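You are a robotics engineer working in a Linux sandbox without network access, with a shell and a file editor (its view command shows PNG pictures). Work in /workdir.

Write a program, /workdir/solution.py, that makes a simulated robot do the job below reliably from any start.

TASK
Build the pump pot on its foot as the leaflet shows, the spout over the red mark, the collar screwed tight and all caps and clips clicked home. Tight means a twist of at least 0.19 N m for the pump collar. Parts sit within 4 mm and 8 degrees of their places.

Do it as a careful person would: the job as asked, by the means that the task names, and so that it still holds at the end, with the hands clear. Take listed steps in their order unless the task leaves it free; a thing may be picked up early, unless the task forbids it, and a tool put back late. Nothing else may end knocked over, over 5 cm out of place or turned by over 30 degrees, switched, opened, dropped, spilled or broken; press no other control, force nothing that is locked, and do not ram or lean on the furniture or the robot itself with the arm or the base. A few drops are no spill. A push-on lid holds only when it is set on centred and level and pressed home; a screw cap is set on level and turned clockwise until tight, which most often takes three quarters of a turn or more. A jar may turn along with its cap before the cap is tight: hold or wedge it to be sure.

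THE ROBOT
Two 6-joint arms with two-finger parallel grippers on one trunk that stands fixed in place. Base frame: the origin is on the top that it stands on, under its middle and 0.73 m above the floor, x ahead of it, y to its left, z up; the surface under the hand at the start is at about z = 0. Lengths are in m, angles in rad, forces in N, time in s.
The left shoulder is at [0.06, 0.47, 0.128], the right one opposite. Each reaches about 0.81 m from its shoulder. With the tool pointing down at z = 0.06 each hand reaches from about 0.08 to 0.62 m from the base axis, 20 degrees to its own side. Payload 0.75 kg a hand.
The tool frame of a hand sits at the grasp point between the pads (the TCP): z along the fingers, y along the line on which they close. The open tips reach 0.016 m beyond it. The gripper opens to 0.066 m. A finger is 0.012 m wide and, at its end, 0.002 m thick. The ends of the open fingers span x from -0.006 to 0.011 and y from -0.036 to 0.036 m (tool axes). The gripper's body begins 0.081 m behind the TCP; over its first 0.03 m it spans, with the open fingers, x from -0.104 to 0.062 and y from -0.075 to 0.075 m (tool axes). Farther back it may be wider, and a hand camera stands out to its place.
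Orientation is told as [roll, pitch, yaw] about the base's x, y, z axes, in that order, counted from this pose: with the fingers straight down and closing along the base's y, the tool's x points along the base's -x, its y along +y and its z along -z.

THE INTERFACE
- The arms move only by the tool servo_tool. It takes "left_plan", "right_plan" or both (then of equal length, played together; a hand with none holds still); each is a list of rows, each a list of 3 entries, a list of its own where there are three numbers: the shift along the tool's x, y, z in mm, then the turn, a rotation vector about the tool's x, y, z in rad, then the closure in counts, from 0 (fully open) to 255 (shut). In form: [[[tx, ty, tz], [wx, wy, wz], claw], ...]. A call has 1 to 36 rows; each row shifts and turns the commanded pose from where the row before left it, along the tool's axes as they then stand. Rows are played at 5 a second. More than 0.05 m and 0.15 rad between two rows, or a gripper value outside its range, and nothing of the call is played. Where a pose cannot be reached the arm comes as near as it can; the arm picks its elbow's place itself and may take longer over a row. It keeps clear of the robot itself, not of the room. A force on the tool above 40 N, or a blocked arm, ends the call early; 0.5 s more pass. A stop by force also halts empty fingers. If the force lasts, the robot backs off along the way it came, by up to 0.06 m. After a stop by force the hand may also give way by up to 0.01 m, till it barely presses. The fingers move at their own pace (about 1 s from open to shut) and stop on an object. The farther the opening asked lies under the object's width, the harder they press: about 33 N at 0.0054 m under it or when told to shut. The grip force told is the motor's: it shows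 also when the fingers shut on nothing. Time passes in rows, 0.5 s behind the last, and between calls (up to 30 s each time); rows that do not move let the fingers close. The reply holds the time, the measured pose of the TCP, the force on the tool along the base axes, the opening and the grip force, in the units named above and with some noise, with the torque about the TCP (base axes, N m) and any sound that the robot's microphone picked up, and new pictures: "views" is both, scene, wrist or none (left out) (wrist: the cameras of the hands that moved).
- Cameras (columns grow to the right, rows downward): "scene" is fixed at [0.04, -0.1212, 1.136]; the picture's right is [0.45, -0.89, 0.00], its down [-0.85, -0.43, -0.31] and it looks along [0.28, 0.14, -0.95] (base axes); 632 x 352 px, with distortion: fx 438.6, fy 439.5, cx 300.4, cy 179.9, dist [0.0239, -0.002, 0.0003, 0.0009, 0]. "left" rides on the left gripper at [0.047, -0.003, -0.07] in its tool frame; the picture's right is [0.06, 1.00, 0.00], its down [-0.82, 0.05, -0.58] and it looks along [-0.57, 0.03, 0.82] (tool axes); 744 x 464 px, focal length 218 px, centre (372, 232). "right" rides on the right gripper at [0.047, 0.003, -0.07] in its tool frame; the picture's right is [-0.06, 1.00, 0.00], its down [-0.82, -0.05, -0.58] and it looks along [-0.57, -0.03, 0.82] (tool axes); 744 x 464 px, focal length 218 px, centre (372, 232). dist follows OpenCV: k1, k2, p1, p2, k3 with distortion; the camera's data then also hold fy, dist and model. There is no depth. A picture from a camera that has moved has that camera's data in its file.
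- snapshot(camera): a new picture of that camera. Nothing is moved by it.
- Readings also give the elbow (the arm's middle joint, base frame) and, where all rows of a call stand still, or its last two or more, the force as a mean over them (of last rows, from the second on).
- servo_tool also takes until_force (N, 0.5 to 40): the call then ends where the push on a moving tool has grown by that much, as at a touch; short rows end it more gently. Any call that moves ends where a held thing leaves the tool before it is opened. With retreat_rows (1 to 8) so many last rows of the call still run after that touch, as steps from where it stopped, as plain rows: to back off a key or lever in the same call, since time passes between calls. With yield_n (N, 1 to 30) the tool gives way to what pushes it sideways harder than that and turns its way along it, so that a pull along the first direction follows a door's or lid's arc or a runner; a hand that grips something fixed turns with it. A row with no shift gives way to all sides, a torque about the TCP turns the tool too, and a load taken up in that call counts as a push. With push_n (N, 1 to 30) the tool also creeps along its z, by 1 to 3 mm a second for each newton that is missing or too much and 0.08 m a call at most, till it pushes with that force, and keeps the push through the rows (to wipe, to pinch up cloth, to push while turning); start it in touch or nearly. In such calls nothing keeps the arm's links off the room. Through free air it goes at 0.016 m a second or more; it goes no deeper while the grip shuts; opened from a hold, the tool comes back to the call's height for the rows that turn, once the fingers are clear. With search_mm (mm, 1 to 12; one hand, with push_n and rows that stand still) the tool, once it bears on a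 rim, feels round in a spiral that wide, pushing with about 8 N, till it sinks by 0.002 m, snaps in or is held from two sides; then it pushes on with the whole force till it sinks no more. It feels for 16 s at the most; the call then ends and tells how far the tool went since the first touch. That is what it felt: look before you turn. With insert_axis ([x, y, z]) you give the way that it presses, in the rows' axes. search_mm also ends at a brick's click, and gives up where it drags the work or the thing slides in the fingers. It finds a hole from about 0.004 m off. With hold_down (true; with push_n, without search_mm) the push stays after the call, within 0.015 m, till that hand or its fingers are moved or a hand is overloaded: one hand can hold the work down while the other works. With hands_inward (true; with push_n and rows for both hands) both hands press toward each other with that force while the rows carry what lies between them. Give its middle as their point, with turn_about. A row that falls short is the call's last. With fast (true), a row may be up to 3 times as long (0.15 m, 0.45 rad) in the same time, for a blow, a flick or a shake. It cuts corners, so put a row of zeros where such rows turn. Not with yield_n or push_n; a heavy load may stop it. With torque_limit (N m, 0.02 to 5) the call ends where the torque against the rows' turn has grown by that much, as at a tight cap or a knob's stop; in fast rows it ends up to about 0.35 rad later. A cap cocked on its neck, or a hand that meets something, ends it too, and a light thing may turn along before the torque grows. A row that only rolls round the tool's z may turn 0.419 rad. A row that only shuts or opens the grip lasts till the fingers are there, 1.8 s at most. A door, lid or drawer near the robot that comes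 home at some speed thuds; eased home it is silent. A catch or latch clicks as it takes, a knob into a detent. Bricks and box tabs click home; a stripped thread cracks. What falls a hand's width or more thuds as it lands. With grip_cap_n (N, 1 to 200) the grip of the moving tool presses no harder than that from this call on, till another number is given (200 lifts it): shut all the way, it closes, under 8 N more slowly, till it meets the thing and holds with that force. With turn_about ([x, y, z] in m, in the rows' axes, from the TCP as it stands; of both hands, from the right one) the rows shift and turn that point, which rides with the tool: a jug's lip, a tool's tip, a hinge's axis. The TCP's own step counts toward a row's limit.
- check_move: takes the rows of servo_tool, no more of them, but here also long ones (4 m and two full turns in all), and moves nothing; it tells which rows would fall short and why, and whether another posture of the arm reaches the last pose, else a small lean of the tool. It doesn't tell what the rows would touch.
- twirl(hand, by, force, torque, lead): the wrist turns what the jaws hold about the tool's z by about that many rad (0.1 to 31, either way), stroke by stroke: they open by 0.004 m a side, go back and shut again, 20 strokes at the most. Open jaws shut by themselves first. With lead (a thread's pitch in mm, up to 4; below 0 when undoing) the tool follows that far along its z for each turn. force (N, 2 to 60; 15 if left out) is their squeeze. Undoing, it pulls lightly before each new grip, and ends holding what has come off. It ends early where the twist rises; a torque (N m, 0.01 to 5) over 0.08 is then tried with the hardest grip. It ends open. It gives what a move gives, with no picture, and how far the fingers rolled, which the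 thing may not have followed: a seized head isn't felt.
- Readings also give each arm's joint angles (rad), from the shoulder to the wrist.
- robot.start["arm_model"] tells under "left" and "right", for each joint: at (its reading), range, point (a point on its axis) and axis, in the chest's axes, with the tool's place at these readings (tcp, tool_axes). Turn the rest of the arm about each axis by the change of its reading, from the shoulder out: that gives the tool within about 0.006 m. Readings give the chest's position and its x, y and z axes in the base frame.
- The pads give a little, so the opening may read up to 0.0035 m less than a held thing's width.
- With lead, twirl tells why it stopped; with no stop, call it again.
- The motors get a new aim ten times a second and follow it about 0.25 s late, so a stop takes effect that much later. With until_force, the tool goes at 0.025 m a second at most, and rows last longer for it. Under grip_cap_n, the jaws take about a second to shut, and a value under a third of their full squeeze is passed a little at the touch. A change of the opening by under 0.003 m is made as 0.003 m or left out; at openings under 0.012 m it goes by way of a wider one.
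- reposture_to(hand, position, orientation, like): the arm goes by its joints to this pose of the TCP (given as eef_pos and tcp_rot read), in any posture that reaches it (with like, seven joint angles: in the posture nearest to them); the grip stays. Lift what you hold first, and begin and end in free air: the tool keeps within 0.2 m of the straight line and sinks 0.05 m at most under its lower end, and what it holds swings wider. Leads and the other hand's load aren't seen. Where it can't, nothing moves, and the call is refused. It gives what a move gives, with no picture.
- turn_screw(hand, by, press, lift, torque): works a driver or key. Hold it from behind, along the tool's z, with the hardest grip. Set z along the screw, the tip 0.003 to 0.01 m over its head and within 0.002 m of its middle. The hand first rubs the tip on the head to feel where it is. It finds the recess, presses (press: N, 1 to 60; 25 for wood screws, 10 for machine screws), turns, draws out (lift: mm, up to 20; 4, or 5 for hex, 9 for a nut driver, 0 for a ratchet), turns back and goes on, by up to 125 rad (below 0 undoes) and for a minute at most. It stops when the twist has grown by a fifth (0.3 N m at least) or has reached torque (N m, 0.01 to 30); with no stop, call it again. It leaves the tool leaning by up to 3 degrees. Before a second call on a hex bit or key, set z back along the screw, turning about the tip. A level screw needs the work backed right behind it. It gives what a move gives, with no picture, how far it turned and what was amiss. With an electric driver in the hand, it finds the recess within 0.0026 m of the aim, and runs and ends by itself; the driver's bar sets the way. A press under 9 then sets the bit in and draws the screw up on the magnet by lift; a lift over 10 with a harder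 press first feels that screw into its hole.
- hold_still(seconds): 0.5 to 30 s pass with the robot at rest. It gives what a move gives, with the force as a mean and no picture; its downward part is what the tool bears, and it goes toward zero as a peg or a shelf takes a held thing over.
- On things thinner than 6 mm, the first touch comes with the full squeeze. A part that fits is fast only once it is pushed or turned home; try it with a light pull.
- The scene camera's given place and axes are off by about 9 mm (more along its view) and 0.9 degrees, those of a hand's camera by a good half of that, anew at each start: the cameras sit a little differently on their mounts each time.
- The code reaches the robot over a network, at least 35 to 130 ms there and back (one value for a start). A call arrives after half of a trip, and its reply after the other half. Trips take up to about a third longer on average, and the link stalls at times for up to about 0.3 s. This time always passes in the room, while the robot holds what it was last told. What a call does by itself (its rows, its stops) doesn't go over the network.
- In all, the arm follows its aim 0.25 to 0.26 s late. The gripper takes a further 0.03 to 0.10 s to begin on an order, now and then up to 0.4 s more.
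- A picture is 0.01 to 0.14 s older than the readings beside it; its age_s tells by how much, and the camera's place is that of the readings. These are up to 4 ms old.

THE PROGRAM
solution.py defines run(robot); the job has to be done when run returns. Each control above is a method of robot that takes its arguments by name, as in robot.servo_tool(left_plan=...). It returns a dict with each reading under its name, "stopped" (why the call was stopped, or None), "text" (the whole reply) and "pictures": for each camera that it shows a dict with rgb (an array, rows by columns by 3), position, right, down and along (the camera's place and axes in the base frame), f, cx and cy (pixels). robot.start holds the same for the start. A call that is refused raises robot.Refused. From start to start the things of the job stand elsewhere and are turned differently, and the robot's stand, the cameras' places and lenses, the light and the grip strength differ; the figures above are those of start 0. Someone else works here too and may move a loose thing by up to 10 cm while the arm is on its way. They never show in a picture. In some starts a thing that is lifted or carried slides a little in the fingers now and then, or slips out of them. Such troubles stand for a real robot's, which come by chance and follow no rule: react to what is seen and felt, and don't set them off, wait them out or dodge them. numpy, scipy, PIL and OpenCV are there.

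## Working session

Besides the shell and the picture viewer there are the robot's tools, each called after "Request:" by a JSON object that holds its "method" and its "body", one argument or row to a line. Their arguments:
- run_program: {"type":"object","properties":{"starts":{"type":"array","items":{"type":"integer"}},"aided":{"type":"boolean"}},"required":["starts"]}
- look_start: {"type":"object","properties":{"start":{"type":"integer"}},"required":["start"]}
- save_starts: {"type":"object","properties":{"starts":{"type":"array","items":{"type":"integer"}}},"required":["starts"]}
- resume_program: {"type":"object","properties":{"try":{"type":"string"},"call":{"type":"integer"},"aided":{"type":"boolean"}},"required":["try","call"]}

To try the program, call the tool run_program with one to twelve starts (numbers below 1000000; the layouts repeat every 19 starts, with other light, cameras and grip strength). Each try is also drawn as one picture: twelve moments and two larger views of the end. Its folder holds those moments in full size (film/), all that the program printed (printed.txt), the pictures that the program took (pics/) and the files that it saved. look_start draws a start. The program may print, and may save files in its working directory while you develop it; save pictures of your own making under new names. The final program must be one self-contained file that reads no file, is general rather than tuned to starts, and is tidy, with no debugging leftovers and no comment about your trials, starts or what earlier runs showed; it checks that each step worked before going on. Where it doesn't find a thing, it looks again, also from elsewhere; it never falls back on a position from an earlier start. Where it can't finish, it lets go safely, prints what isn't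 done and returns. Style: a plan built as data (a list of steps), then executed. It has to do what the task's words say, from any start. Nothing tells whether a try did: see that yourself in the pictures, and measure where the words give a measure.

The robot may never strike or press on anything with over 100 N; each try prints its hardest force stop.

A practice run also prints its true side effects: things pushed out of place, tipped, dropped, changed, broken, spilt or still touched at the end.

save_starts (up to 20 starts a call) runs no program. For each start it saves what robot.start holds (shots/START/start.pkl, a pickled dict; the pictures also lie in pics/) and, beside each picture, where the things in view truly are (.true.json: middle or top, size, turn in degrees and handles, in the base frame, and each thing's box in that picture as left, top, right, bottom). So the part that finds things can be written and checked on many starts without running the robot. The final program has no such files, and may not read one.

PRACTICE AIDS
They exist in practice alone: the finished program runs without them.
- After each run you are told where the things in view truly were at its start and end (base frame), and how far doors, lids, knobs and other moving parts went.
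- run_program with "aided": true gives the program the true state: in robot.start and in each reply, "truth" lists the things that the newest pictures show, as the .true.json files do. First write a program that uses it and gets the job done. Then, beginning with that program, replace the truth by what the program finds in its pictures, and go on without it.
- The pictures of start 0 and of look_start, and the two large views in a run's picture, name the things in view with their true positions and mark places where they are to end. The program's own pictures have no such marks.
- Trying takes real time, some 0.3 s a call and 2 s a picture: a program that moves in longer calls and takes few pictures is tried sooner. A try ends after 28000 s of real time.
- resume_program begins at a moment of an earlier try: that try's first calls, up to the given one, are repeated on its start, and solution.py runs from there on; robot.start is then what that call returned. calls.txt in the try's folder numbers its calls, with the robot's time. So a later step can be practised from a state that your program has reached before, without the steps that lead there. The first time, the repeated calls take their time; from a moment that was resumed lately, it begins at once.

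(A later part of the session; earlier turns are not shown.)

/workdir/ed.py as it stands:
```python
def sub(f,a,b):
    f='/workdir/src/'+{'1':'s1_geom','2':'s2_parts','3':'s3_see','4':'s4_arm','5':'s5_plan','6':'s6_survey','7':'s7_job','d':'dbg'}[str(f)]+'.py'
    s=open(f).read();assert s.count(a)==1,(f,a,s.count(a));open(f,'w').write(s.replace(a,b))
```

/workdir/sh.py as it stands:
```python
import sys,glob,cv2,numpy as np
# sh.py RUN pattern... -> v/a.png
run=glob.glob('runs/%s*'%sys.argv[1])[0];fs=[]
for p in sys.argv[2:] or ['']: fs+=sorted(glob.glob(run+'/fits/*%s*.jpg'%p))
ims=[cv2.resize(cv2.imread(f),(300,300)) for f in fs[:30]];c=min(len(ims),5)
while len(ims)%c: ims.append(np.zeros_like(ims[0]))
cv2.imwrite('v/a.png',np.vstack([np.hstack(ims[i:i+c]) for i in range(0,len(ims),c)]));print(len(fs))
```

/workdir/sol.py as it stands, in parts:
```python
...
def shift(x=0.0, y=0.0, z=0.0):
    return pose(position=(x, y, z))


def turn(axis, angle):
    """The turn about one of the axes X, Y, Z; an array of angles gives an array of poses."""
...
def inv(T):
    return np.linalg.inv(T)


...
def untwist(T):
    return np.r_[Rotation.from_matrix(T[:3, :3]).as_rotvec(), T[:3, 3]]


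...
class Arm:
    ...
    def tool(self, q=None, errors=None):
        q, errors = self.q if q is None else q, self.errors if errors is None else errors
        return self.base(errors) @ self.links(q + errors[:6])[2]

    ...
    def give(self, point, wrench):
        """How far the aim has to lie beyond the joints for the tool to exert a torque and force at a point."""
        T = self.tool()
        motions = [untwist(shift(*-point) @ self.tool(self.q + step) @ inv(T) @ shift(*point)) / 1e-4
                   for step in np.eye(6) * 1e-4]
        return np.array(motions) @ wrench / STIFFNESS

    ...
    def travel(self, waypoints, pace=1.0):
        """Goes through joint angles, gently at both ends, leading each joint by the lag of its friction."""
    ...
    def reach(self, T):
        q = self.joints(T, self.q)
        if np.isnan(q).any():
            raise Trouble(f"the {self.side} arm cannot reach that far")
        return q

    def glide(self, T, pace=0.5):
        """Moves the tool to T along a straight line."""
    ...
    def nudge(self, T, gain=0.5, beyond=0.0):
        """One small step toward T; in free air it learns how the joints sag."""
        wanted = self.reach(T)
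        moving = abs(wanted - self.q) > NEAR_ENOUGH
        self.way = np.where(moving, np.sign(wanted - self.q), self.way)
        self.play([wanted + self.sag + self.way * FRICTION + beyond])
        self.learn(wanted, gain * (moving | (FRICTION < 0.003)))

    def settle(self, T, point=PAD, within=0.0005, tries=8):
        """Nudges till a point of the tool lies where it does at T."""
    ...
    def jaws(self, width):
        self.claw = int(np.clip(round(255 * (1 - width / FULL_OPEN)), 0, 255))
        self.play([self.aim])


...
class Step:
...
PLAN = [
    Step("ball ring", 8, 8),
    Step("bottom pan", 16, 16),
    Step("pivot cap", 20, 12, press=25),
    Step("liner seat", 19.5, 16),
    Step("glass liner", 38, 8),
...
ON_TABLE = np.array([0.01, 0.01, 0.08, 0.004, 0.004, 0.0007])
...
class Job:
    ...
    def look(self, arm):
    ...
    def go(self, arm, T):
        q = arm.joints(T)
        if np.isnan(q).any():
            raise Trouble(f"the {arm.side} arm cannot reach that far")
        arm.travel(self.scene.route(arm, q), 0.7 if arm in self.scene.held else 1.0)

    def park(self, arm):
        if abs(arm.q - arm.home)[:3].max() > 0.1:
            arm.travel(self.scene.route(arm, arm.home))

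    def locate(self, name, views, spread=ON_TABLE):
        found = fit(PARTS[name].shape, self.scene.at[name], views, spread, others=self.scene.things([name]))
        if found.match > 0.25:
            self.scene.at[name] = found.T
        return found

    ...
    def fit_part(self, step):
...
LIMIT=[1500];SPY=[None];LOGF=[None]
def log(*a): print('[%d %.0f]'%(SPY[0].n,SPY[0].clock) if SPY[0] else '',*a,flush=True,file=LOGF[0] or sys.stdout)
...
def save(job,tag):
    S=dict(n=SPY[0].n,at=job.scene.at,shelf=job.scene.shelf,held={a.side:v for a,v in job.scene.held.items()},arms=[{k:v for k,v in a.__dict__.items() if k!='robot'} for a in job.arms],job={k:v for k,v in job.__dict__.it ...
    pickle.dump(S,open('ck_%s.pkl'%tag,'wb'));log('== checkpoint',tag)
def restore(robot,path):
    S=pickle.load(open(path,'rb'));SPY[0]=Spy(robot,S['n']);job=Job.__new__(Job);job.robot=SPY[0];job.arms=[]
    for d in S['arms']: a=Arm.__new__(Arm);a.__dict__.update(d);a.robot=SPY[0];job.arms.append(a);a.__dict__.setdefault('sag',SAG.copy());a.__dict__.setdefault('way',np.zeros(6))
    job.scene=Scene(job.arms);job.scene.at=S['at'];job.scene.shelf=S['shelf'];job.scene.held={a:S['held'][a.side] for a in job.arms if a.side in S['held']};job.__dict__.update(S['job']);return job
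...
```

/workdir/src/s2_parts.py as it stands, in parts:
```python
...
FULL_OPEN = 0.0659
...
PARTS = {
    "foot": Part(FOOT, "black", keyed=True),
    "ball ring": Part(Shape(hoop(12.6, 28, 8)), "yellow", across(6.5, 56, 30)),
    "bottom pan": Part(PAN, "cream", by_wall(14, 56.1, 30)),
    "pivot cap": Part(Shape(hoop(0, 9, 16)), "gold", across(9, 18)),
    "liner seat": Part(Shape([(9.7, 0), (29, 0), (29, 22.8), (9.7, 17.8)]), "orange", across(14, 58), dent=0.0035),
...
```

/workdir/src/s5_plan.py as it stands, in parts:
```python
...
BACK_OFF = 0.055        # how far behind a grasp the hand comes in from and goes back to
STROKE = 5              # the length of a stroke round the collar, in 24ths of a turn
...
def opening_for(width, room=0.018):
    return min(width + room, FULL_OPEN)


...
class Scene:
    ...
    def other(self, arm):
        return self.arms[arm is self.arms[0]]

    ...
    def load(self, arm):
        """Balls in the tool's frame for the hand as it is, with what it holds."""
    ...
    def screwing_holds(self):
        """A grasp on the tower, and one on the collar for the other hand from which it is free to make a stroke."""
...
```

```bash
cd /workdir; cat runs/024*/log.txt | cut -c1-190 | sed 's/  */ /g'; ls runs/024*/pics | tail -3
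```

```text
[562 820] hold right 0.9639166368536825 90.0 turn left 0.9605679090968916 15.000000000000009
[564 830] jaws right 65.9
[567 845] fit shoulder m0.67 n230 moved [ 0.1 -0. 0.4]° [ 1. -0.1 0.3]mm mid [318.9 67.3 180.7] tilt 0.0 true [318. 68. 181.] 0 -80.0
[568 847] settle [0. 0.6 0.9] 0.3°
[574 852] settle [-0.1 0.4 -1. ] 0.3°
[575 854] jaws right 55.9
[576 855] jaws left 65.9
[578 862] fit collar m0.78 n204 moved [-0.2 0.1 -0. ]° [ 0.9 0.1 -0.1]mm mid [318.8 68.1 228.6] tilt 0.2 true [319. 68. 229.] 0 -81.0
[580 865] settle [-1.2 0.7 1.7] 0.3°
[581 867] settle [ 0. 0.2 -1.2] 0.1°
[582 867] == checkpoint S
[583 869] jaws left 59.1
[583 869] gripped [12. 16. 4.] [ 0.4 -3.3 8.2]
[584 870] th 0.1 lag 11.0 [ 0.1 0.8 -1.9] tz -0.08 [5. 6. 9.] [ 4.2 -7.1 4.9] collar [319. 68. 229.] -87.0 0 shoulder [319. 68. 181.] -80.0 0
[585 871] th 0.2 lag 6.4 [ 0. 0.6 -1.8] tz -0.08 [-5. 4. 7.] [ 4.3 -6.2 5.3] collar [319. 68. 229.] -93.0 0 shoulder [319. 68. 181.] -80.0 0
[586 872] th 0.3 lag 12.9 [-0.2 0.4 -1.7] tz -0.07 [-1. 11. 5.] [ 3.1 -4.8 4.3] collar [319. 68. 229.] -98.0 0 shoulder [319. 68. 181.] -80.0 0
[587 872] th 0.4 lag 10.4 [-0.1 0.4 -1.7] tz -0.05 [-7. -5. 5.] [ 1.4 -2.7 0.3] collar [319. 68. 229.] -104.0 0 shoulder [319. 68. 181.] -80.0 0
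[588 874] th 0.5 lag 6.5 [-0.1 0.4 -1.8] tz -0.02 [29. -5. 8.] [ 4.8 -5.5 5.7] collar [319. 68. 229.] -110.0 0 shoulder [319. 68. 181.] -80.0 0
[589 874] th 0.6 lag 10.4 [-0.3 0.2 -1.9] tz -0.04 [ -6. -15. 6.] [ 1.4 -1.9 -1.6] collar [319. 68. 229.] -115.0 0 shoulder [319. 68. 181.] -80.0 0
[590 875] th 0.7 lag 4.2 [-0.2 0.4 -1.8] tz -0.08 [2. 4. 8.] [ 0.2 -0.2 -3.1] collar [319. 68. 229.] -121.0 0 shoulder [319. 68. 181.] -80.0 0
[591 876] th 0.8 lag 8.0 [-1.2 -0.6 -1.8] tz -0.05 [-18. -19. 8.] [ 0.3 -0.1 -7.1] collar [318. 69. 229.] -127.0 0 shoulder [318. 69. 181.] -80.0 0
[592 877] th 0.9 lag 7.4 [-1.1 -0.5 -1.9] tz -0.04 [-13. -11. 6.] [-3.2 4.5 -0.7] collar [318. 68. 229.] -133.0 0 shoulder [318. 68. 181.] -80.0 0
[593 878] th 1.0 lag 9.6 [-0.6 -0.3 -1.8] tz -0.07 [-2. -4. 8.] [-4.4 6.5 -0.3] collar [318. 68. 228.] -138.0 0 shoulder [318. 68. 181.] -80.0 0
[594 879] th 1.1 lag 8.6 [-0.6 -0.2 -1.9] tz -0.07 [-4. -5. 8.] [-3.9 5. -0.8] collar [318. 68. 228.] -144.0 0 shoulder [318. 68. 181.] -80.0 0
[595 880] th 1.2 lag 9.4 [-0.5 -0. -1.9] tz -0.05 [-8. -7. 7.] [-4.4 5.5 -0.5] collar [319. 68. 228.] -150.0 0 shoulder [319. 68. 181.] -80.0 0
[596 881] th 1.3 lag 12.3 [-0.6 0.3 -1.9] tz -0.04 [ -2. -12. 7.] [-5. 6.2 -0.3] collar [319. 68. 228.] -155.0 0 shoulder [319. 68. 181.] -80.0 0
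[598 883] jaws left 65.9
[602 890] settle [-0.4 -1. -0.4] 0.1°
[603 892] jaws left 58.2
[603 892] gripped [10. 8. -2.] [ 4.5 -3.6 -0.3]
[604 893] th 0.1 lag 8.7 [-0.6 0.9 -0.4] tz -0.09 [ 8. 6. 11.] [ 4.7 -7. 6.5] collar [319. 68. 228.] -161.0 0 shoulder [319. 68. 181.] -80.0 0
[605 894] th 0.2 lag 8.3 [-0.3 0.7 -0.6] tz -0.09 [ 5. 4. 10.] [ 4.2 -7.1 5.5] collar [319. 68. 228.] -167.0 0 shoulder [319. 68. 181.] -80.0 0
[606 895] th 0.3 lag 12.5 [-0.2 0.7 -0.6] tz -0.11 [ 1. 10. 10.] [ 4. -6.4 5.5] collar [319. 68. 228.] -172.0 0 shoulder [319. 68. 181.] -80.0 0
[607 896] th 0.4 lag 11.8 [-0.2 0.9 -0.7] tz -0.08 [14. 5. 10.] [ 2.4 -5.4 4.8] collar [319. 68. 228.] -178.0 0 shoulder [319. 68. 181.] -80.0 0
[608 896] th 0.5 lag 7.3 [-0.3 1. -0.8] tz -0.04 [11. 0. 6.] [ 3.2 -5.5 3.9] collar [319. 68. 228.] 176.0 0 shoulder [319. 68. 181.] -80.0 0
[609 898] th 0.6 lag 11.5 [-0.3 1.1 -0.7] tz -0.05 [10. -4. 8.] [ 2.8 -8.2 5.1] collar [319. 68. 228.] 170.0 0 shoulder [319. 68. 181.] -80.0 0
[610 898] th 0.7 lag 1.4 [-1. 0.2 -0.7] tz 0.01 [-13. -31. 5.] [ 0.8 -1.4 -0.1] collar [319. 69. 228.] 164.0 0 shoulder [319. 69. 181.] -80.0 0
[611 899] th 0.8 lag 3.3 [-1. 0.2 -0.6] tz -0.03 [-16. -12. 4.] [-3.3 5.2 -0.2] collar [319. 69. 228.] 159.0 0 shoulder [319. 69. 181.] -80.0 0
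[612 900] th 0.9 lag 6.7 [-0.9 0.3 -0.7] tz -0.04 [ 0. -18. 9.] [-4.1 4.8 0.2] collar [319. 69. 228.] 153.0 0 shoulder [319. 69. 181.] -80.0 0
[613 901] th 1.0 lag 9.2 [-0.9 0.4 -0.9] tz -0.07 [ -2. -12. 10.] [-1.8 1.2 -0.2] collar [319. 69. 228.] 147.0 0 shoulder [319. 69. 181.] -80.0 0
[614 902] th 1.1 lag 8.0 [-1.3 0.2 -1.2] tz -0.06 [-14. -6. 7.] [-2.3 3.3 1.1] collar [318. 69. 228.] 142.0 0 shoulder [318. 69. 181.] -80.0 0
[615 903] th 1.2 lag 10.2 [-1.2 0.3 -1.1] tz -0.03 [-16. -10. 6.] [-2.9 4. 1.1] collar [319. 69. 228.] 136.0 0 shoulder [319. 69. 181.] -80.0 0
[616 904] th 1.3 lag 9.0 [-1.1 0.4 -1.2] tz -0.04 [-9. -5. 6.] [-4.3 4.3 1.8] collar [319. 69. 228.] 130.0 0 shoulder [319. 69. 181.] -80.0 0
[618 906] jaws left 65.9
[619 911] settle [-0.1 0.6 0.8] 0.3°
[620 913] jaws left 58.2
[620 913] gripped [ 8. 15. -2.] [0. 2.2 3.4]
[621 914] th 0.1 lag 1.2 [-0.6 1.3 0.5] tz 0.04 [ 42. -10. 7.] [ 3.2 -5.7 7. ] collar [320. 68. 228.] 124.0 0 shoulder [320. 68. 181.] -80.0 0
[622 915] th 0.2 lag 8.7 [-0.7 1.4 0.5] tz -0.06 [12. 8. 8.] [ 3.1 -5.5 6.3] collar [320. 68. 228.] 119.0 0 shoulder [320. 68. 181.] -80.0 0
[623 916] th 0.3 lag 9.9 [-0.8 0.6 0.3] tz -0.00 [15. -3. 4.] [ 4.9 -6.5 7. ] collar [319. 69. 228.] 113.0 0 shoulder [319. 69. 181.] -80.0 0
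[624 916] th 0.4 lag 10.0 [-0.8 0.8 0.3] tz -0.03 [23. 6. 7.] [ 3.4 -3.6 4.3] collar [320. 69. 228.] 107.0 0 shoulder [319. 69. 181.] -80.0 0
[625 918] th 0.5 lag 12.8 [-0.6 1. 0.2] tz -0.10 [ 4. 27. 6.] [ 3.6 -4.1 3.9] collar [320. 68. 227.] 102.0 0 shoulder [320. 69. 181.] -80.0 0
[626 918] th 0.6 lag 11.6 [-0.9 1. 0.4] tz -0.06 [-13. -14. 7.] [ 3.9 -3.1 1.5] collar [320. 69. 227.] 96.0 0 shoulder [320. 69. 181.] -80.0 0
[627 920] th 0.7 lag 8.7 [-1.6 -0. 0.4] tz 0.01 [ 6. -5. 1.] [ 1.8 -2.3 -0.9] collar [319. 69. 227.] 90.0 0 shoulder [319. 69. 181.] -80.0 0
[628 921] th 0.8 lag 16.7 [-1.5 0. 0.2] tz -0.08 [-13. 5. 6.] [-3.7 5.1 1.8] collar [319. 69. 227.] 85.0 0 shoulder [319. 69. 181.] -80.0 0
[629 922] th 0.9 lag 18.4 [-1.3 0.1 0.3] tz -0.12 [-15. 11. 8.] [-4.1 6.3 2.1] collar [319. 69. 227.] 79.0 0 shoulder [319. 69. 181.] -80.0 0
[630 922] th 1.0 lag 15.9 [-1.3 0.5 0.2] tz -0.12 [-8. 14. 8.] [-3.1 5.6 1.5] collar [319. 69. 227.] 73.0 0 shoulder [319. 69. 181.] -80.0 0
[631 924] th 1.1 lag 15.6 [-1.2 0.5 0.3] tz -0.12 [-8. 14. 8.] [-2.6 5.7 2.4] collar [319. 69. 227.] 68.0 0 shoulder [319. 69. 181.] -80.0 0
[632 924] th 1.2 lag 11.4 [-1.3 0.5 0.2] tz -0.11 [-9. 5. 10.] [-3.7 5.3 1.6] collar [319. 69. 227.] 62.0 0 shoulder [319. 69. 181.] -80.0 0
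[633 925] th 1.3 lag 11.4 [-1.6 0.6 0.1] tz -0.08 [-8. 1. 8.] [-2.8 4.7 0.6] collar [319. 69. 227.] 56.0 0 shoulder [319. 69. 181.] -80.0 0
[635 927] jaws left 65.9
[638 933] settle [-0.9 -0.1 -0.6] 0.2°
[639 935] jaws left 58.0
[639 935] gripped [-15. -5. -5.] [-1.8 6.3 0.5]
[640 936] th 0.1 lag 10.4 [-0.4 1.3 -0.7] tz -0.07 [13. 14. 9.] [ 2.2 -4.9 6.3] collar [320. 68. 227.] 50.0 0 shoulder [320. 68. 181.] -80.0 0
[641 937] th 0.2 lag 19.0 [-0.6 1.1 -0.7] tz -0.10 [-8. 14. 7.] [ 3.4 -4.9 4.7] collar [320. 68. 227.] 45.0 0 shoulder [320. 68. 181.] -80.0 0
[642 938] th 0.3 lag 14.5 [-0.7 1. -0.7] tz -0.13 [-2. 17. 10.] [ 2.9 -2.3 2.3] collar [320. 68. 227.] 39.0 0 shoulder [320. 68. 181.] -80.0 0
[643 939] th 0.4 lag 13.3 [-0.6 1.1 -0.6] tz -0.14 [ 3. 25. 10.] [ 2.4 -2.8 4.4] collar [320. 68. 227.] 33.0 0 shoulder [320. 68. 181.] -80.0 0
[644 940] th 0.5 lag 20.3 [-0.6 1. -0.6] tz -0.17 [-10. 36. 8.] [ 3.8 -4.3 5.1] collar [320. 68. 227.] 27.0 0 shoulder [320. 68. 181.] -80.0 0
[645 941] th 0.6 lag 12.0 [-0.8 0.9 -0.7] tz -0.06 [-16. -9. 6.] [ 0.6 1.4 -0.7] collar [320. 68. 227.] 21.0 0 shoulder [320. 68. 181.] -80.0 0
[646 942] th 0.7 lag 14.2 [-1.2 1. -0.5] tz -0.11 [-9. 15. 7.] [ 2.1 -2.5 -0.2] collar [319. 68. 227.] 16.0 0 shoulder [320. 69. 182.] -80.0 0
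[647 942] th 0.8 lag 15.1 [-1.4 0.6 -0.6] tz -0.13 [-25. 5. 10.] [-2.4 5.2 0. ] collar [319. 69. 227.] 10.0 0 shoulder [319. 69. 181.] -80.0 0
[648 944] th 0.9 lag 10.7 [-1.4 0.6 -1. ] tz -0.01 [-10. -9. 3.] [-4.1 7. 1. ] collar [319. 69. 227.] 4.0 0 shoulder [319. 69. 181.] -80.0 0
[649 944] th 1.0 lag 13.1 [-1.4 0.6 -1.2] tz -0.07 [-16. -2. 7.] [-3.1 5.8 -0.4] collar [319. 69. 227.] -2.0 0 shoulder [319. 69. 181.] -80.0 0
[650 945] th 1.1 lag 9.4 [-1.3 0.7 -1.2] tz -0.07 [-2. -4. 8.] [-3.7 4.7 -0.1] collar [319. 69. 227.] -7.0 0 shoulder [319. 69. 181.] -80.0 0
[651 946] th 1.2 lag 10.1 [-1.4 1. -1.3] tz -0.03 [-6. -7. 5.] [-4.4 5.6 -0.2] collar [319. 69. 226.] -13.0 0 shoulder [319. 69. 181.] -80.0 0
[652 947] th 1.3 lag 20.5 [-1.5 1. -1.3] tz -0.16 [-9. 28. 9.] [-3.8 7.1 0.4] collar [319. 69. 226.] -18.0 0 shoulder [319. 69. 181.] -80.0 0
[654 949] jaws left 65.9
[659 957] settle [ 0.1 -0.2 0.1] 0.2°
[660 959] jaws left 58.0
[660 959] gripped [10. 11. -1.] [ 3.2 -4.8 1.6]
[661 960] th 0.1 lag 9.6 [-0.8 1.3 -0.1] tz -0.05 [2. 3. 5.] [ 5. -6.5 5.4] collar [320. 69. 226.] -24.0 0 shoulder [320. 69. 181.] -80.0 0
[662 961] th 0.2 lag 7.6 [-0.7 1.2 -0.2] tz -0.06 [ 9. 15. 6.] [ 4. -7.2 6.7] collar [320. 69. 226.] -30.0 0 shoulder [320. 69. 181.] -80.0 0
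[663 962] th 0.3 lag 8.9 [-0.8 1.2 -0.2] tz -0.06 [12. 5. 8.] [ 2.5 -6.2 4.5] collar [320. 69. 226.] -36.0 0 shoulder [320. 69. 181.] -80.0 0
[664 962] th 0.4 lag 9.4 [-0.9 1.2 -0.3] tz -0.03 [12. 0. 5.] [ 4. -6.2 6.1] collar [320. 69. 226.] -42.0 0 shoulder [320. 69. 181.] -80.0 0
[665 964] th 0.5 lag 12.0 [-0.7 1.3 -0.3] tz -0.07 [-7. 21. 2.] [ 3.2 -2.2 1.2] collar [320. 69. 226.] -47.0 0 shoulder [320. 69. 181.] -80.0 0
[666 964] th 0.6 lag 8.2 [-0.6 1.3 -0.2] tz -0.07 [12. 17. 5.] [ 2.6 -5.2 1.6] collar [320. 69. 226.] -53.0 0 shoulder [320. 69. 181.] -80.0 0
[667 965] th 0.7 lag 15.7 [-0.7 1.2 -0.2] tz -0.14 [-28. 15. 7.] [ 4.3 -4.3 0.1] collar [319. 69. 226.] -58.0 0 shoulder [320. 69. 181.] -80.0 0
[668 966] th 0.8 lag 11.6 [-0.9 1. -0.1] tz -0.06 [-17. 3. 4.] [0. 2. 1.6] collar [319. 69. 226.] -64.0 0 shoulder [319. 69. 181.] -80.0 0
[669 967] th 0.9 lag 9.4 [-0.9 0.9 -0.2] tz -0.12 [-13. -4. 12.] [-3.4 3.6 1.2] collar [319. 69. 226.] -70.0 0 shoulder [319. 69. 181.] -80.0 0
[670 968] th 1.0 lag 9.9 [-1. 0.9 -0.2] tz -0.10 [-7. 3. 9.] [-1.5 2.7 1.6] collar [319. 69. 226.] -76.0 0 shoulder [319. 69. 181.] -80.0 0
[671 969] th 1.1 lag 13.8 [-0.8 0.7 -0.2] tz -0.10 [-18. -1. 10.] [-2.4 3.1 0.9] collar [319. 69. 226.] -81.0 0 shoulder [319. 69. 181.] -80.0 0
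[672 970] th 1.2 lag 6.3 [-1.1 0.3 -0.3] tz -0.06 [-17. -7. 8.] [-3. 2.5 0.1] collar [319. 69. 226.] -88.0 0 shoulder [319. 69. 181.] -80.0 0
[673 971] th 1.3 lag 7.8 [-1.2 0.4 -0.3] tz -0.07 [-12. -9. 10.] [-3.3 1.7 -0.2] collar [319. 69. 226.] -93.0 0 shoulder [319. 69. 181.] -80.0 0
[675 973] jaws left 65.9
[679 980] settle [ 0.5 0.8 -0. ] 0.4°
[680 982] jaws left 57.5
[680 982] gripped [13. 15. 0.] [-1. 1.6 2.2]
[681 983] th 0.1 lag 4.0 [-0.5 1.8 -0.3] tz -0.04 [37. 2. 13.] [ 2. -4.9 5.8] collar [320. 69. 226.] -99.0 0 shoulder [320. 69. 181.] -80.0 0
[682 984] th 0.2 lag 8.9 [-0.4 2. -0.3] tz -0.02 [30. 8. 8.] [ 3.2 -4.1 7. ] collar [320. 68. 226.] -105.0 0 shoulder [320. 69. 181.] -80.0 0
[683 985] th 0.3 lag 11.6 [-0.2 2.1 -0.3] tz -0.06 [11. 12. 7.] [ 3. -4. 5.9] collar [321. 68. 226.] -110.0 0 shoulder [321. 68. 181.] -80.0 0
[684 986] th 0.4 lag 8.5 [-0.4 2.4 -0.3] tz -0.00 [28. 0. 6.] [ 3.7 -5.3 5.7] collar [321. 68. 226.] -116.0 0 shoulder [321. 68. 181.] -80.0 0
[685 987] th 0.5 lag 13.5 [-0.3 1.9 -0.5] tz -0.07 [14. 6. 9.] [ 4.8 -3.8 6.5] collar [320. 68. 226.] -122.0 0 shoulder [320. 69. 181.] -80.0 0
[686 988] th 0.6 lag 7.6 [-0.5 1.7 -0.6] tz -0.05 [-12. -16. 7.] [ 0.9 -0.3 -3.2] collar [320. 69. 226.] -128.0 0 shoulder [320. 69. 181.] -80.0 0
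[687 989] th 0.7 lag 8.6 [-1.2 0.9 -0.4] tz -0.07 [1. 2. 7.] [ 0.5 -0.7 -4.4] collar [319. 69. 226.] -133.0 0 shoulder [319. 69. 181.] -80.0 0
[688 990] th 0.8 lag 5.8 [-0.8 1.1 -0.6] tz -0.06 [16. 4. 7.] [-2.1 2.4 3.3] collar [320. 69. 225.] -139.0 0 shoulder [320. 69. 181.] -80.0 0
[689 990] th 0.9 lag 11.5 [-0.8 1.4 -0.6] tz -0.07 [-4. -1. 7.] [-4.9 6.9 0.8] collar [320. 69. 225.] -145.0 0 shoulder [320. 69. 181.] -80.0 0
[690 992] th 1.0 lag 10.1 [-0.7 1.7 -0.7] tz -0.05 [-12. 3. 4.] [-4.7 7.1 0.9] collar [320. 69. 225.] -151.0 0 shoulder [320. 69. 181.] -80.0 0
[691 992] th 1.1 lag 9.8 [-0.7 1.6 -0.7] tz -0.09 [-14. -3. 10.] [-4.9 4.6 2. ] collar [320. 69. 225.] -156.0 0 shoulder [320. 69. 181.] -80.0 0
[692 993] th 1.2 lag 12.0 [-0.4 2.1 -0.5] tz -0.07 [5. 0. 7.] [-4.7 6.4 2.1] collar [320. 68. 225.] -162.0 0 shoulder [320. 69. 181.] -80.0 0
[693 994] th 1.3 lag 9.0 [-0.4 2. -0.6] tz -0.07 [ 1. -2. 8.] [-3.6 5.5 1.7] collar [320. 68. 225.] -168.0 0 shoulder [320. 69. 181.] -80.0 0
[695 996] jaws left 65.9
[696 1001] settle [-0.1 -0.7 0.6] 0.3°
[696 1001] == checkpoint T
637_left.png
641_scene.json
641_scene.png
```

```bash
cd /workdir && cat > m1.py <<'E'
def run(robot):
    job=restore(robot,'/workdir/runs/024_start1/ck_T.pkl');LIMIT[0]=SPY[0].clock+200
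    sc=job.scene;a,b=job.arms;C=sc.at['collar'];g=inv(C)@a.tool();C=shift(.0008,.0005,-.004)@C
    def tr(n): t=SPY[0].truth.get(n);return '%s %s %s'%(n,np.array(t['centre'])*1e3,t['yaw']) if t else ''
    hard=0
    for stroke in range(6):
        a.jaws(0);th=0
        while th<1.3:
            th+=.03 if hard else .1
            T=C@turn(Z,-th)@g
            a.nudge(T,0,a.give(C[:3,3],[0,0,0,0,0,-4]))
            e=untwist(inv(C)@a.tool()@inv(T)@C);tz=-a.torque@a.tool()[:3,2]
            if hard or tz>.17 or th>1.25: log('th %.2f lag %.1f'%(th,e[2]*1e3),'tz %.2f'%tz,'other %.2f'%b.torque[2],tr('collar'),tr('shoulder'))
            hard=hard+1 if tz>.2 else 0 if hard<3 else hard+1
            if hard>22: return
        a.nudge(a.tool(),0);a.jaws(FULL_OPEN);a.travel([a.reach(C@turn(Z,-t)@g) for t in np.linspace(th,0,7)[1:]],.6)
        a.settle(C@g,within=.0008);save(job,'T%d'%stroke)
E
./mk m1.py
```

```text
(no output)
```

Request:
{"method": "resume_program", "body": {
  "try": "024_start1",
  "call": 696,
  "aided": true
}}

```text
start 1: the program ran to its end; ended at 1113 s after 105 calls; force stops 0; side effects: pp shoulder is still touched; pp collar is still touched; picture: runs/025_start1/film.png
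truly, at the start (base frame, m): turntable foot middle [0.312, 0.067, 0.016], turned -81.0 degrees; ball ring middle [0.159, 0.042, 0.004], turned 76.0 degrees; bottom pan middle [0.146, 0.313, 0.014], turned 157.0 degrees; liner seat middle [0.18, 0.169, 0.012], turned -67.0 degrees; wide glass liner middle [0.363, 0.23, 0.067], turned 179.0 degrees; trim band middle [0.22, 0.516, 0.008], turned 157.0 degrees; neck seal middle [0.166, -0.097, 0.004], turned -69.0 degrees; riser tube middle [0.48, -0.088, 0.017], turned -19.0 degrees; pump bellows middle [0.413, -0.241, 0.014], turned 139.0 degrees; pump spring middle [0.368, -0.056, 0.014], turned 47.0 degrees; push plate middle [0.32, -0.232, 0.014], turned -126.0 degrees; pivot cap middle [0.287, 0.368, 0.008], turned -79.0 degrees; steel jacket middle [0.409, 0.377, 0.054], turned 125.0 degrees; pot shoulder middle [0.229, -0.375, 0.041], turned 137.0 degrees; pouring spout middle [0.07, -0.072, 0.007], turned 136.0 degrees; pump collar middle [0.253, -0.111, 0.011], turned -91.0 degrees
truly, at the end (base frame, m): turntable foot middle [0.314, 0.067, 0.016], turned -81.0 degrees; bottom pan middle [0.32, 0.068, 0.03], turned 151.0 degrees; trim band middle [0.32, 0.067, 0.052], turned 128.0 degrees; push plate middle [0.321, 0.067, 0.23], turned -14.0 degrees; steel jacket middle [0.32, 0.067, 0.085], turned 130.0 degrees; pot shoulder middle [0.321, 0.067, 0.181], turned -87.0 degrees; pouring spout middle [0.264, 0.063, 0.174], turned -88.0 degrees; pump collar middle [0.321, 0.067, 0.223], turned -88.0 degrees; press cap middle [0.513, -0.413, 0.007], turned -100.0 degrees; carrying handle middle [0.472, 0.099, 0.072], turned -76.0 degrees; handle rest middle [0.472, 0.099, 0.018], turned -76.0 degrees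; leaflet middle [0.631, 0.064, 0.263], turned -90.0 degrees; tube stand middle [0.514, -0.088, 0.035], turned 67.0 degrees
```

```bash
cd /workdir; ./lg 025 | sed 's/  */ /g'
```

```text
[705 1010] th 0.80 lag 21.2 tz 0.18 other -0.08 collar [320. 68. 225.] 147.0 shoulder [320. 68. 181.] -80.0
[710 1015] th 1.30 lag 24.2 tz 0.22 other -0.08 collar [319. 69. 225.] 118.0 shoulder [319. 69. 181.] -80.0
[714 1023] == checkpoint T0
[716 1025] th 0.03 lag 12.0 tz -0.01 other -0.08 collar [321. 68. 225.] 117.0 shoulder [321. 68. 181.] -80.0
[729 1038] th 1.33 lag 16.6 tz 0.10 other -0.08 collar [320. 69. 224.] 43.0 shoulder [320. 69. 181.] -80.0
[734 1046] == checkpoint T1
[748 1060] th 1.30 lag 9.6 tz 0.07 other -0.08 collar [319. 68. 223.] -32.0 shoulder [319. 68. 181.] -80.0
[759 1073] == checkpoint T2
[766 1080] th 0.60 lag 13.7 tz 0.19 other -0.08 collar [320. 68. 223.] -66.0 shoulder [320. 68. 181.] -80.0
[767 1082] th 0.70 lag 22.2 tz 0.29 other -0.08 collar [320. 68. 223.] -71.0 shoulder [320. 68. 181.] -80.0
[768 1082] th 0.73 lag 22.1 tz 0.34 other -0.08 collar [320. 68. 223.] -73.0 shoulder [320. 68. 181.] -80.0
[769 1083] th 0.76 lag 27.8 tz 0.35 other -0.08 collar [320. 68. 223.] -74.0 shoulder [320. 68. 181.] -80.0
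[770 1084] th 0.79 lag 26.5 tz 0.36 other -0.08 collar [320. 68. 223.] -76.0 shoulder [320. 68. 181.] -80.0
[771 1084] th 0.82 lag 27.3 tz 0.30 other -0.08 collar [320. 68. 223.] -78.0 shoulder [320. 68. 181.] -80.0
[772 1085] th 0.85 lag 30.9 tz 0.44 other -0.08 collar [320. 68. 223.] -79.0 shoulder [320. 68. 181.] -80.0
[773 1086] th 0.88 lag 26.4 tz 0.33 other -0.08 collar [320. 68. 223.] -81.0 shoulder [320. 68. 181.] -80.0
[774 1087] th 0.91 lag 41.8 tz 0.57 other -0.08 collar [321. 68. 223.] -81.0 shoulder [321. 68. 181.] -80.0
[775 1088] th 0.94 lag 58.8 tz 0.76 other -0.08 collar [321. 68. 223.] -81.0 shoulder [321. 68. 181.] -80.0
[776 1088] th 0.97 lag 59.7 tz 0.81 other -0.08 collar [321. 68. 223.] -82.0 shoulder [321. 68. 181.] -80.0
[777 1089] th 1.00 lag 63.8 tz 0.79 other -0.08 collar [321. 68. 223.] -82.0 shoulder [321. 68. 181.] -80.0
[778 1090] th 1.03 lag 67.3 tz 0.87 other -0.08 collar [321. 67. 223.] -82.0 shoulder [321. 68. 181.] -81.0
[779 1091] th 1.06 lag 65.2 tz 0.91 other -0.08 collar [321. 67. 223.] -83.0 shoulder [321. 67. 181.] -82.0
[780 1092] th 1.09 lag 52.9 tz 0.80 other -0.08 collar [321. 66. 223.] -85.0 shoulder [321. 67. 181.] -84.0
[781 1092] th 1.12 lag 62.6 tz 0.87 other -0.08 collar [321. 67. 223.] -86.0 shoulder [321. 67. 181.] -85.0
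[782 1093] th 1.15 lag 68.8 tz 0.93 other -0.08 collar [321. 66. 223.] -87.0 shoulder [321. 67. 181.] -86.0
[783 1094] th 1.18 lag 69.3 tz 0.91 other -0.08 collar [322. 66. 223.] -87.0 shoulder [322. 66. 181.] -86.0
[784 1095] th 1.21 lag 63.0 tz 0.89 other -0.08 collar [322. 66. 223.] -88.0 shoulder [322. 66. 181.] -86.0
[785 1096] th 1.24 lag 55.7 tz 0.73 other -0.08 collar [322. 66. 223.] -88.0 shoulder [322. 66. 181.] -86.0
[786 1096] th 1.27 lag 67.2 tz 0.85 other -0.08 collar [322. 66. 223.] -88.0 shoulder [322. 66. 181.] -86.0
[787 1097] th 1.30 lag 68.8 tz 0.86 other -0.08 collar [322. 65. 223.] -88.0 shoulder [322. 66. 181.] -87.0
[798 1110] == checkpoint T3
[800 1112] th 0.03 lag 26.5 tz 0.46 other -0.08 collar [321. 66. 223.] -88.0 shoulder [321. 66. 181.] -87.0
[801 1113] th 0.06 lag 45.9 tz 0.72 other -0.08 collar [321. 67. 223.] -88.0 shoulder [321. 67. 181.] -87.0
```

```bash
cd /workdir
python - <<'E'
from ed import sub
sub(7,'Step("push plate", 216.5, 7)','Step("push plate", 216, 7)')
sub(7,'Step("collar", 204, 19, lift=38, let_go=8)','Step("collar", 218, 6, lift=27)')
sub(7,'Step("press cap", 234, 10, press=25)','Step("press cap", 238, 8, press=25)')
sub(7,'''    def take(self, name, hold):
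        arm, scene, part = hold.arm, self.scene, PARTS[name]
        self.park(scene.other(arm))
        arm.jaws(opening_for(hold.width))
        T = scene.at[name] @ hold.grasp
        self.go(arm, T @ shift(z=-BACK_OFF))
        before = scene.at[name]
        found = self.locate(name, [self.look(arm)])
''','''    def approach(self, name, hold, spread=ON_TABLE):
        arm, scene, part = hold.arm, self.scene, PARTS[name]
        arm.jaws(opening_for(hold.width))
        T = scene.at[name] @ hold.grasp
        self.go(arm, T @ shift(z=-BACK_OFF))
        before = scene.at[name]
        found = self.locate(name, [self.look(arm)], spread)
''')
sub(7,'''        arm.settle(T, within=0.0008)
        arm.jaws(hold.width - part.dent)
''','''        arm.settle(T, within=0.0008)
        return T

    def screw(self):
        scene = self.scene
        holding, turning = scene.screwing_holds()
        helper, arm = holding.arm, turning.arm
        self.park(arm)
        self.approach("shoulder", holding, ON_POT)
        helper.jaws(0)
        self.approach("collar", turning, ON_POT)
        collar, turned, twists, tight = scene.at["collar"], 0.0, [], False

        def tool_at(angle):
            return shift(z=-THREAD * min(turned, 4 * np.pi)) @ collar @ turn(Z, -angle) @ turning.grasp

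        while not tight and turned < 8 * np.pi:
            arm.jaws(0)
            angle, rise = 0.0, np.zeros(1)
            while angle < STROKE * np.pi / 12 and not tight:
                step = 0.14 if rise[-1] < 0.14 else 0.035
                angle, turned = angle + step, turned + step
                arm.nudge(tool_at(angle), 0, arm.give(collar[:3, 3], [0, 0, 0, 0, 0, -3]))
                twists.append(-arm.torque @ arm.tool()[:3, 2])
                rise = np.array(twists) - min(np.percentile(twists, 30), 0.15)
                tight = len(rise) > 1 and rise[-2:].min() > 0.42 or len(rise) > 16 and rise[-16:].min() > 0.24
            arm.nudge(arm.tool(), 0)
            arm.jaws(FULL_OPEN)
            if not tight:
                arm.travel([arm.reach(tool_at(back)) for back in np.linspace(angle, 0, 7)[1:]])
                arm.settle(tool_at(0), within=0.0012, tries=3)
        log('screwed', turned, np.round(twists, 2).tolist())
        scene.at["collar"] = shift(z=-0.006) @ collar
        arm.glide(arm.tool() @ shift(z=-BACK_OFF), 0.3)
        helper.jaws(FULL_OPEN)
        helper.glide(helper.tool() @ shift(z=-BACK_OFF), 0.3)
        view = self.look(arm)
        self.locate("collar", [view], ON_POT)
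        self.locate("shoulder", [view], ON_POT)

    def take(self, name, hold):
        arm, scene, part = hold.arm, self.scene, PARTS[name]
        self.park(scene.other(arm))
        T = self.approach(name, hold)
        arm.jaws(hold.width - part.dent)
''')
sub(7,'IN_HAND = ','ON_POT = np.array([0.02, 0.02, 0.04, 0.002, 0.002, 0.002])\nTHREAD = 0.003 / (2 * np.pi)\nIN_HAND = ')
sub(7,'return self.scene.at["foot"] @ shift(0,','return self.scene.at["foot"] @ shift(0,')
E
cat > m1.py <<'E'
def run(robot):
    job=restore(robot,'/workdir/runs/023_start1/ck_15.pkl');LIMIT[0]=SPY[0].clock+420
    sc=job.scene;sc.at['collar']=sc.at['foot']@shift(z=.218)
    job.screw();save(job,'S')
    sc.at['foot']=sc.at['shoulder']@shift(z=-.141);sc.at['foot'][2,3]=0
    job.fit_part(PLAN[15]);save(job,16)
    job.fit_part(PLAN[16]);save(job,17)
    for a in job.arms: job.park(a)
E
./mk m1.py
```

```text
(no output)
```

Request:
{"method": "resume_program", "body": {
  "try": "023_start1",
  "call": 562,
  "aided": true
}}

```text
start 1: the program crashed; ended at 1171 s after 233 calls; force stops 0; side effects: pp handle is still touched; picture: runs/026_start1/film.png
truly, at the start (base frame, m): turntable foot middle [0.312, 0.067, 0.016], turned -81.0 degrees; ball ring middle [0.159, 0.042, 0.004], turned 76.0 degrees; bottom pan middle [0.146, 0.313, 0.014], turned 157.0 degrees; liner seat middle [0.18, 0.169, 0.012], turned -67.0 degrees; wide glass liner middle [0.363, 0.23, 0.067], turned 179.0 degrees; trim band middle [0.22, 0.516, 0.008], turned 157.0 degrees; neck seal middle [0.166, -0.097, 0.004], turned -69.0 degrees; riser tube middle [0.48, -0.088, 0.017], turned -19.0 degrees; pump bellows middle [0.413, -0.241, 0.014], turned 139.0 degrees; pump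 spring middle [0.368, -0.056, 0.014], turned 47.0 degrees; push plate middle [0.32, -0.232, 0.014], turned -126.0 degrees; pivot cap middle [0.287, 0.368, 0.008], turned -79.0 degrees; steel jacket middle [0.409, 0.377, 0.054], turned 125.0 degrees; pot shoulder middle [0.229, -0.375, 0.041], turned 137.0 degrees; pouring spout middle [0.07, -0.072, 0.007], turned 136.0 degrees; pump collar middle [0.253, -0.111, 0.011], turned -91.0 degrees
truly, at the end (base frame, m): turntable foot middle [0.313, 0.068, 0.016], turned -81.0 degrees; bottom pan middle [0.319, 0.069, 0.03], turned 154.0 degrees; trim band middle [0.319, 0.069, 0.052], turned 131.0 degrees; push plate middle [0.32, 0.068, 0.23], turned -8.0 degrees; steel jacket middle [0.319, 0.068, 0.086], turned 133.0 degrees; pot shoulder middle [0.319, 0.069, 0.182], turned -83.0 degrees; pouring spout middle [0.263, 0.062, 0.175], turned -84.0 degrees; pump collar middle [0.319, 0.069, 0.224], turned -84.0 degrees; press cap middle [0.511, -0.414, 0.007], turned -100.0 degrees; carrying handle middle [0.469, 0.101, 0.108], turned -76.0 degrees; handle rest middle [0.469, 0.101, 0.018], turned -76.0 degrees; leaflet middle [0.64, 0.1, 0.263], turned -90.0 degrees; tube stand middle [0.514, -0.088, 0.035], turned 67.0 degrees; cracked liner middle [0.368, -0.63, 0.069], turned -90.0 degrees; bottom cup middle [0.308, -0.77, 0.155], turned -90.0 degrees; taped rivet box middle [0.683, 0.37, 0.035], turned -94.0 degrees
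Traceback (most recent call last):
  File "solution.py", line 1185, in run
    job.fit_part(PLAN[16]);save(job,17)
    ~~~~~~~~~~~~^^^^^^^^^^
  File "solution.py", line 1089, in fit_part
    return self.set_down(hold.arm, goal, entry, lift, let_go, step.press)
           ~~~~~~~~~~~~~^^^^^^^^^^^^^^^^^^^^^^^^^^^^^^^^^^^^^^^^^^^^^^^^^
  File "solution.py", line 1060, in set_down
    self.go(arm, shift(z=lift - let_go + 0.015) @ goal @ scene.held[arm][1])
    ~~~~~~~^^^^^^^^^^^^^^^^^^^^^^^^^^^^^^^^^^^^^^^^^^^^^^^^^^^^^^^^^^^^^^^^^
  File "solution.py", line 944, in go
    arm.travel(self.scene.route(arm, q), 0.7 if arm in self.scene.held else 1.0)
               ~~~~~~~~~~~~~~~~^^^^^^^^
  File "solution.py", line 771, in route
    raise Trouble(f"the {arm.side} arm has no free way")
<run_path>.Trouble: the left arm has no free way
```

```bash
cd /workdir; grep screwed runs/026*/log.txt; grep -v "] settle\|] jaws\|screwed" runs/026*/log.txt | sed 's/  */ /g' | cut -c1-170; python sh.py 026
```

```text
[723 1051] screwed 12.810000000000013 [0.04, 0.13, 0.03, 0.03, 0.02, 0.01, 0.04, 0.06, 0.07, 0.09, 0.04, 0.04, 0.01, 0.09, 0.07, -0.08, 0.0, 0.07, 0.07, 0.04, 0.0, -0.01, 0.08, 0.0, 0.04, 0.04, 0.04, 0.07, 0.08, 0.04, 0.07, 0.11, 0.07, 0.13, 0.08, 0.07, 0.06, 0.06, 0.06, 0.04, 0.01, 0.16, 0.09, 0.09, 0.08, 0.08, 0.09, 0.07, 0.05, 0.05, 0.1, 0.03, 0.06, 0.04, 0.05, 0.03, 0.02, 0.08, 0.05, 0.08, -0.03, 0.08, 0.09, 0.06, 0.01, 0.07, 0.07, 0.06, 0.05, 0.11, -0.0, 0.09, 0.17, 0.18, 0.06, 0.07, 0.07, 0.08, 0.07, 0.06, 0.03, 0.02, 0.06, 0.04, 0.03, 0.08, 0.08, 0.06, 0.22, 0.21, 0.26, 0.22, 0.36, 0.34, 0.7, 0.79]
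[567 845] fit shoulder m0.67 n228 moved [ 0. -0.1 1.2]° [0.8 0.1 0.1]mm mid [318.8 67.5 180.5] tilt 0.2 true [318. 68. 181.] 0 -80.0
[575 860] fit collar m0.78 n214 moved [-0.2 0.1 -0. ]° [ 1. 1.3 -0.2]mm mid [319. 69.2 228.5] tilt 0.2 true [319. 69. 229.] 0 -81.0
[727 1058] fit collar m0.82 n237 moved [-0. -0.1 0. ]° [ 0.3 0.7 -0.3]mm mid [319.3 69.9 222.2] tilt 0.2 true [319. 70. 223.] 0 -83.0
[727 1058] fit shoulder m0.74 n397 moved [ 0.2 0. -1.9]° [0.5 2.4 0.2]mm mid [319.2 69.9 180.8] tilt 0.1 true [319. 70. 181.] 0 -82.0
[727 1058] == checkpoint S
[727 1058] next_move press cap right w42 cost 2.9 pitch 45 stop None
[730 1072] >> right hand out of reach, approached as far as the arm can: row 29 (row 29: the arm can't take that pose from this posture; short by 0.003 m and 0.017 rad)
[733 1082] fit press cap m0.88 n55 moved [-0.3 0.4 -0. ]° [-3.5 -3. -0.1]mm mid [ 513.5 -414. 6.8] tilt 0.5 true [ 513. -413. 7.] 0 -100.0
[734 1084] >> right hand out of reach, approached as far as the arm can: row 10 (row 10: joint 2 at its end (1 is at the shoulder); short by 0.014 m and 0.035 rad)
[743 1091] >> right hand out of reach, approached as far as the arm can: row 1 (row 1: joint 2 at its end (1 is at the shoulder); short by 0.008 m and 0.017 rad)
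[757 1113] fit press cap m0.38 n175 moved [-4.1 11.9 1.9]° [-2.4 -0.3 -1.9]mm mid [ 510. -412.3 32.2] tilt 11.7 true [ 511. -414. 7.] 0 -100.0
[759 1120] fit press cap m0.64 n163 moved [-2.6 0.8 1.8]° [2.3 0.1 2. ]mm mid [300.1 59.8 229. ] tilt 3.1 true [ 511. -414. 7.] 0 -100.0
[764 1126] lower [-14. -10.2 -24.3] F [-3.4 -5.6 1.1]
[764 1126] lower [-14. -10.2 -24.3] F [-3.4 -5.6 1.1]
[767 1131] >> heard: pop, pop
[768 1132] fit press cap m0.00 n0 moved [ 0. -0. -0.]° [-0. 0. 0.]mm mid [319.2 69.9 244.8] tilt 0.1 true [ 511. -414. 7.] 0 -100.0
[768 1132] == checkpoint 16
[768 1132] next_move handle left w12 cost 1.6 pitch 30 stop None
[773 1151] fit handle m0.65 n230 moved [-0.1 0.3 0. ]° [-1.6 4.4 0.3]mm mid [471.3 104.1 71.3] tilt 0.3 true [472. 99. 72.] 0 -76.0
[795 1171] fit handle m0.58 n305 moved [-1.4 2.3 -0.2]° [-3.5 -1.1 0.5]mm mid [469.2 105.1 108.2] tilt 2.9 true [469. 101. 108.] 0 -76.0
10
```

View /workdir/v/a.png

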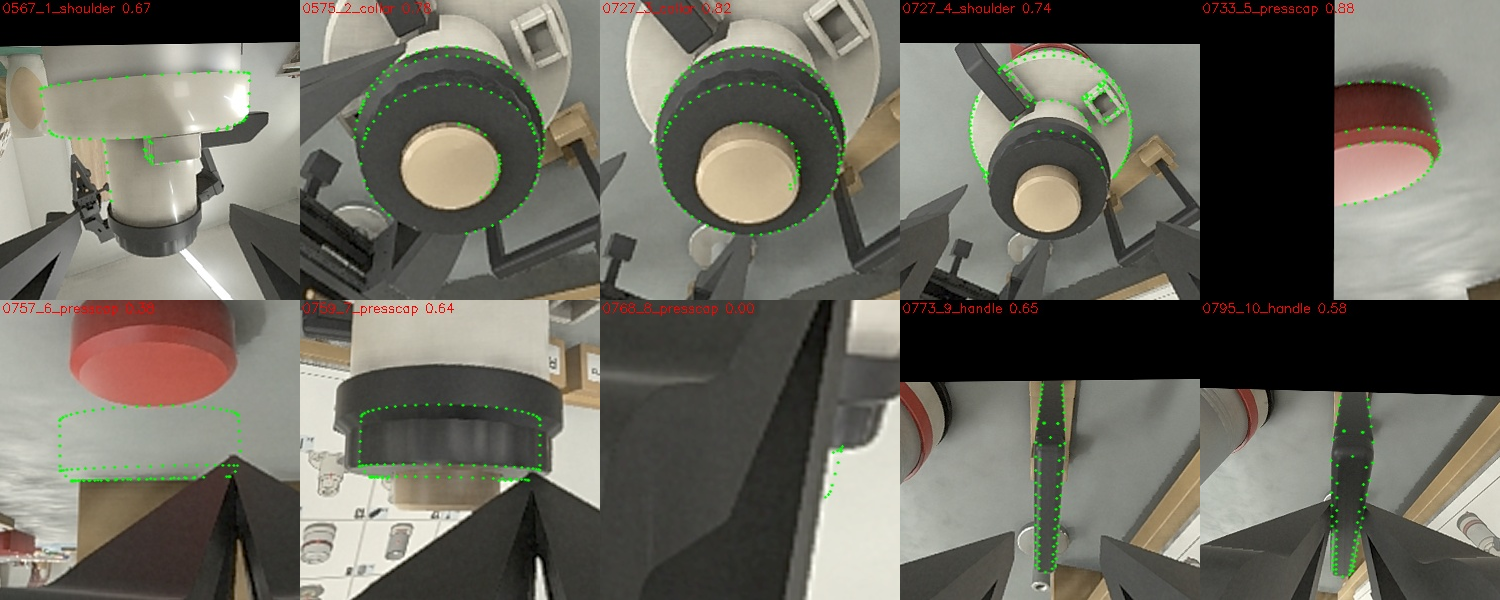

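```bash
cd /workdir && grep -n "^ *7[23][0-9]\b" runs/026*/calls.txt | cut -c1-260 | head -12; sed -n '/checkpoint S/,/checkpoint 16/p' runs/026*/log.txt | cut -c1-150 | head -30; python - <<'E'
import pickle,numpy as np
s=pickle.load(open('shots/1/start.pkl','rb'))
m=s['arm_model']['right']
print([j['range'] for j in (m['joints'] if 'joints' in m else m)])
E
ls runs/026*/film
```

```text
720:720 1048.7 s servo_tool
721:721 1049.4 s servo_tool
722:722 1050.2 s servo_tool
723:723 1051.2 s servo_tool
724:724 1053.7 s servo_tool
725:725 1054.7 s servo_tool
726:726 1056.8 s servo_tool
727:727 1057.6 s servo_tool
728:728 1064.7 s servo_tool
729:729 1065.4 s servo_tool
730:730 1071.9 s servo_tool
731:731 1079.9 s servo_tool
[727 1058] == checkpoint S
[727 1058] next_move press cap right w42 cost 2.9 pitch 45 stop None
[729 1065] jaws right 59.8
[730 1072]   >> right hand out of reach, approached as far as the arm can: row 29 (row 29: the arm can't take that pose from this posture; short by 0.
[733 1082] fit press cap m0.88 n55 moved [-0.3  0.4 -0. ]° [-3.5 -3.  -0.1]mm mid [ 513.5 -414.     6.8] tilt 0.5 true [ 513. -413.    7.] 0 -100.0
[734 1084]   >> right hand out of reach, approached as far as the arm can: row 10 (row 10: joint 2 at its end (1 is at the shoulder); short by 0.014 m
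[742 1090] settle [212.2 163.1 137.5] 45.3°
[743 1091]   >> right hand out of reach, approached as far as the arm can: row 1 (row 1: joint 2 at its end (1 is at the shoulder); short by 0.008 m a
[754 1108] settle [21.9  0.1 13.9] 4.7°
[755 1110] jaws right 0.0
[757 1113] fit press cap m0.38 n175 moved [-4.1 11.9  1.9]° [-2.4 -0.3 -1.9]mm mid [ 510.  -412.3   32.2] tilt 11.7 true [ 511. -414.    7.] 0 -100.0
[759 1120] fit press cap m0.64 n163 moved [-2.6  0.8  1.8]° [2.3 0.1 2. ]mm mid [300.1  59.8 229. ] tilt 3.1 true [ 511. -414.    7.] 0 -100.0
[764 1126] settle [-14.  -10.2 -37.3] 4.9°
[764 1126] lower [-14.  -10.2 -24.3] F [-3.4 -5.6  1.1]
[764 1126] lower [-14.  -10.2 -24.3] F [-3.4 -5.6  1.1]
[766 1128] jaws right 7.8
[767 1131]   >> heard: pop, pop
[768 1132] fit press cap m0.00 n0 moved [ 0. -0. -0.]° [-0.  0.  0.]mm mid [319.2  69.9 244.8] tilt 0.1 true [ 511. -414.    7.] 0 -100.0
[768 1132] == checkpoint 16
00_819s.png
01_863s.png
02_863s.png
03_909s.png
04_957s.png
05_957s.png
06_1008s.png
07_1008s.png
08_1065s.png
09_1123s.png
10_1123s.png
11_1171s.pngTraceback (most recent call last):
  File "<stdin>", line 4, in <module>
TypeError: string indices must be integers, not 'str'
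```

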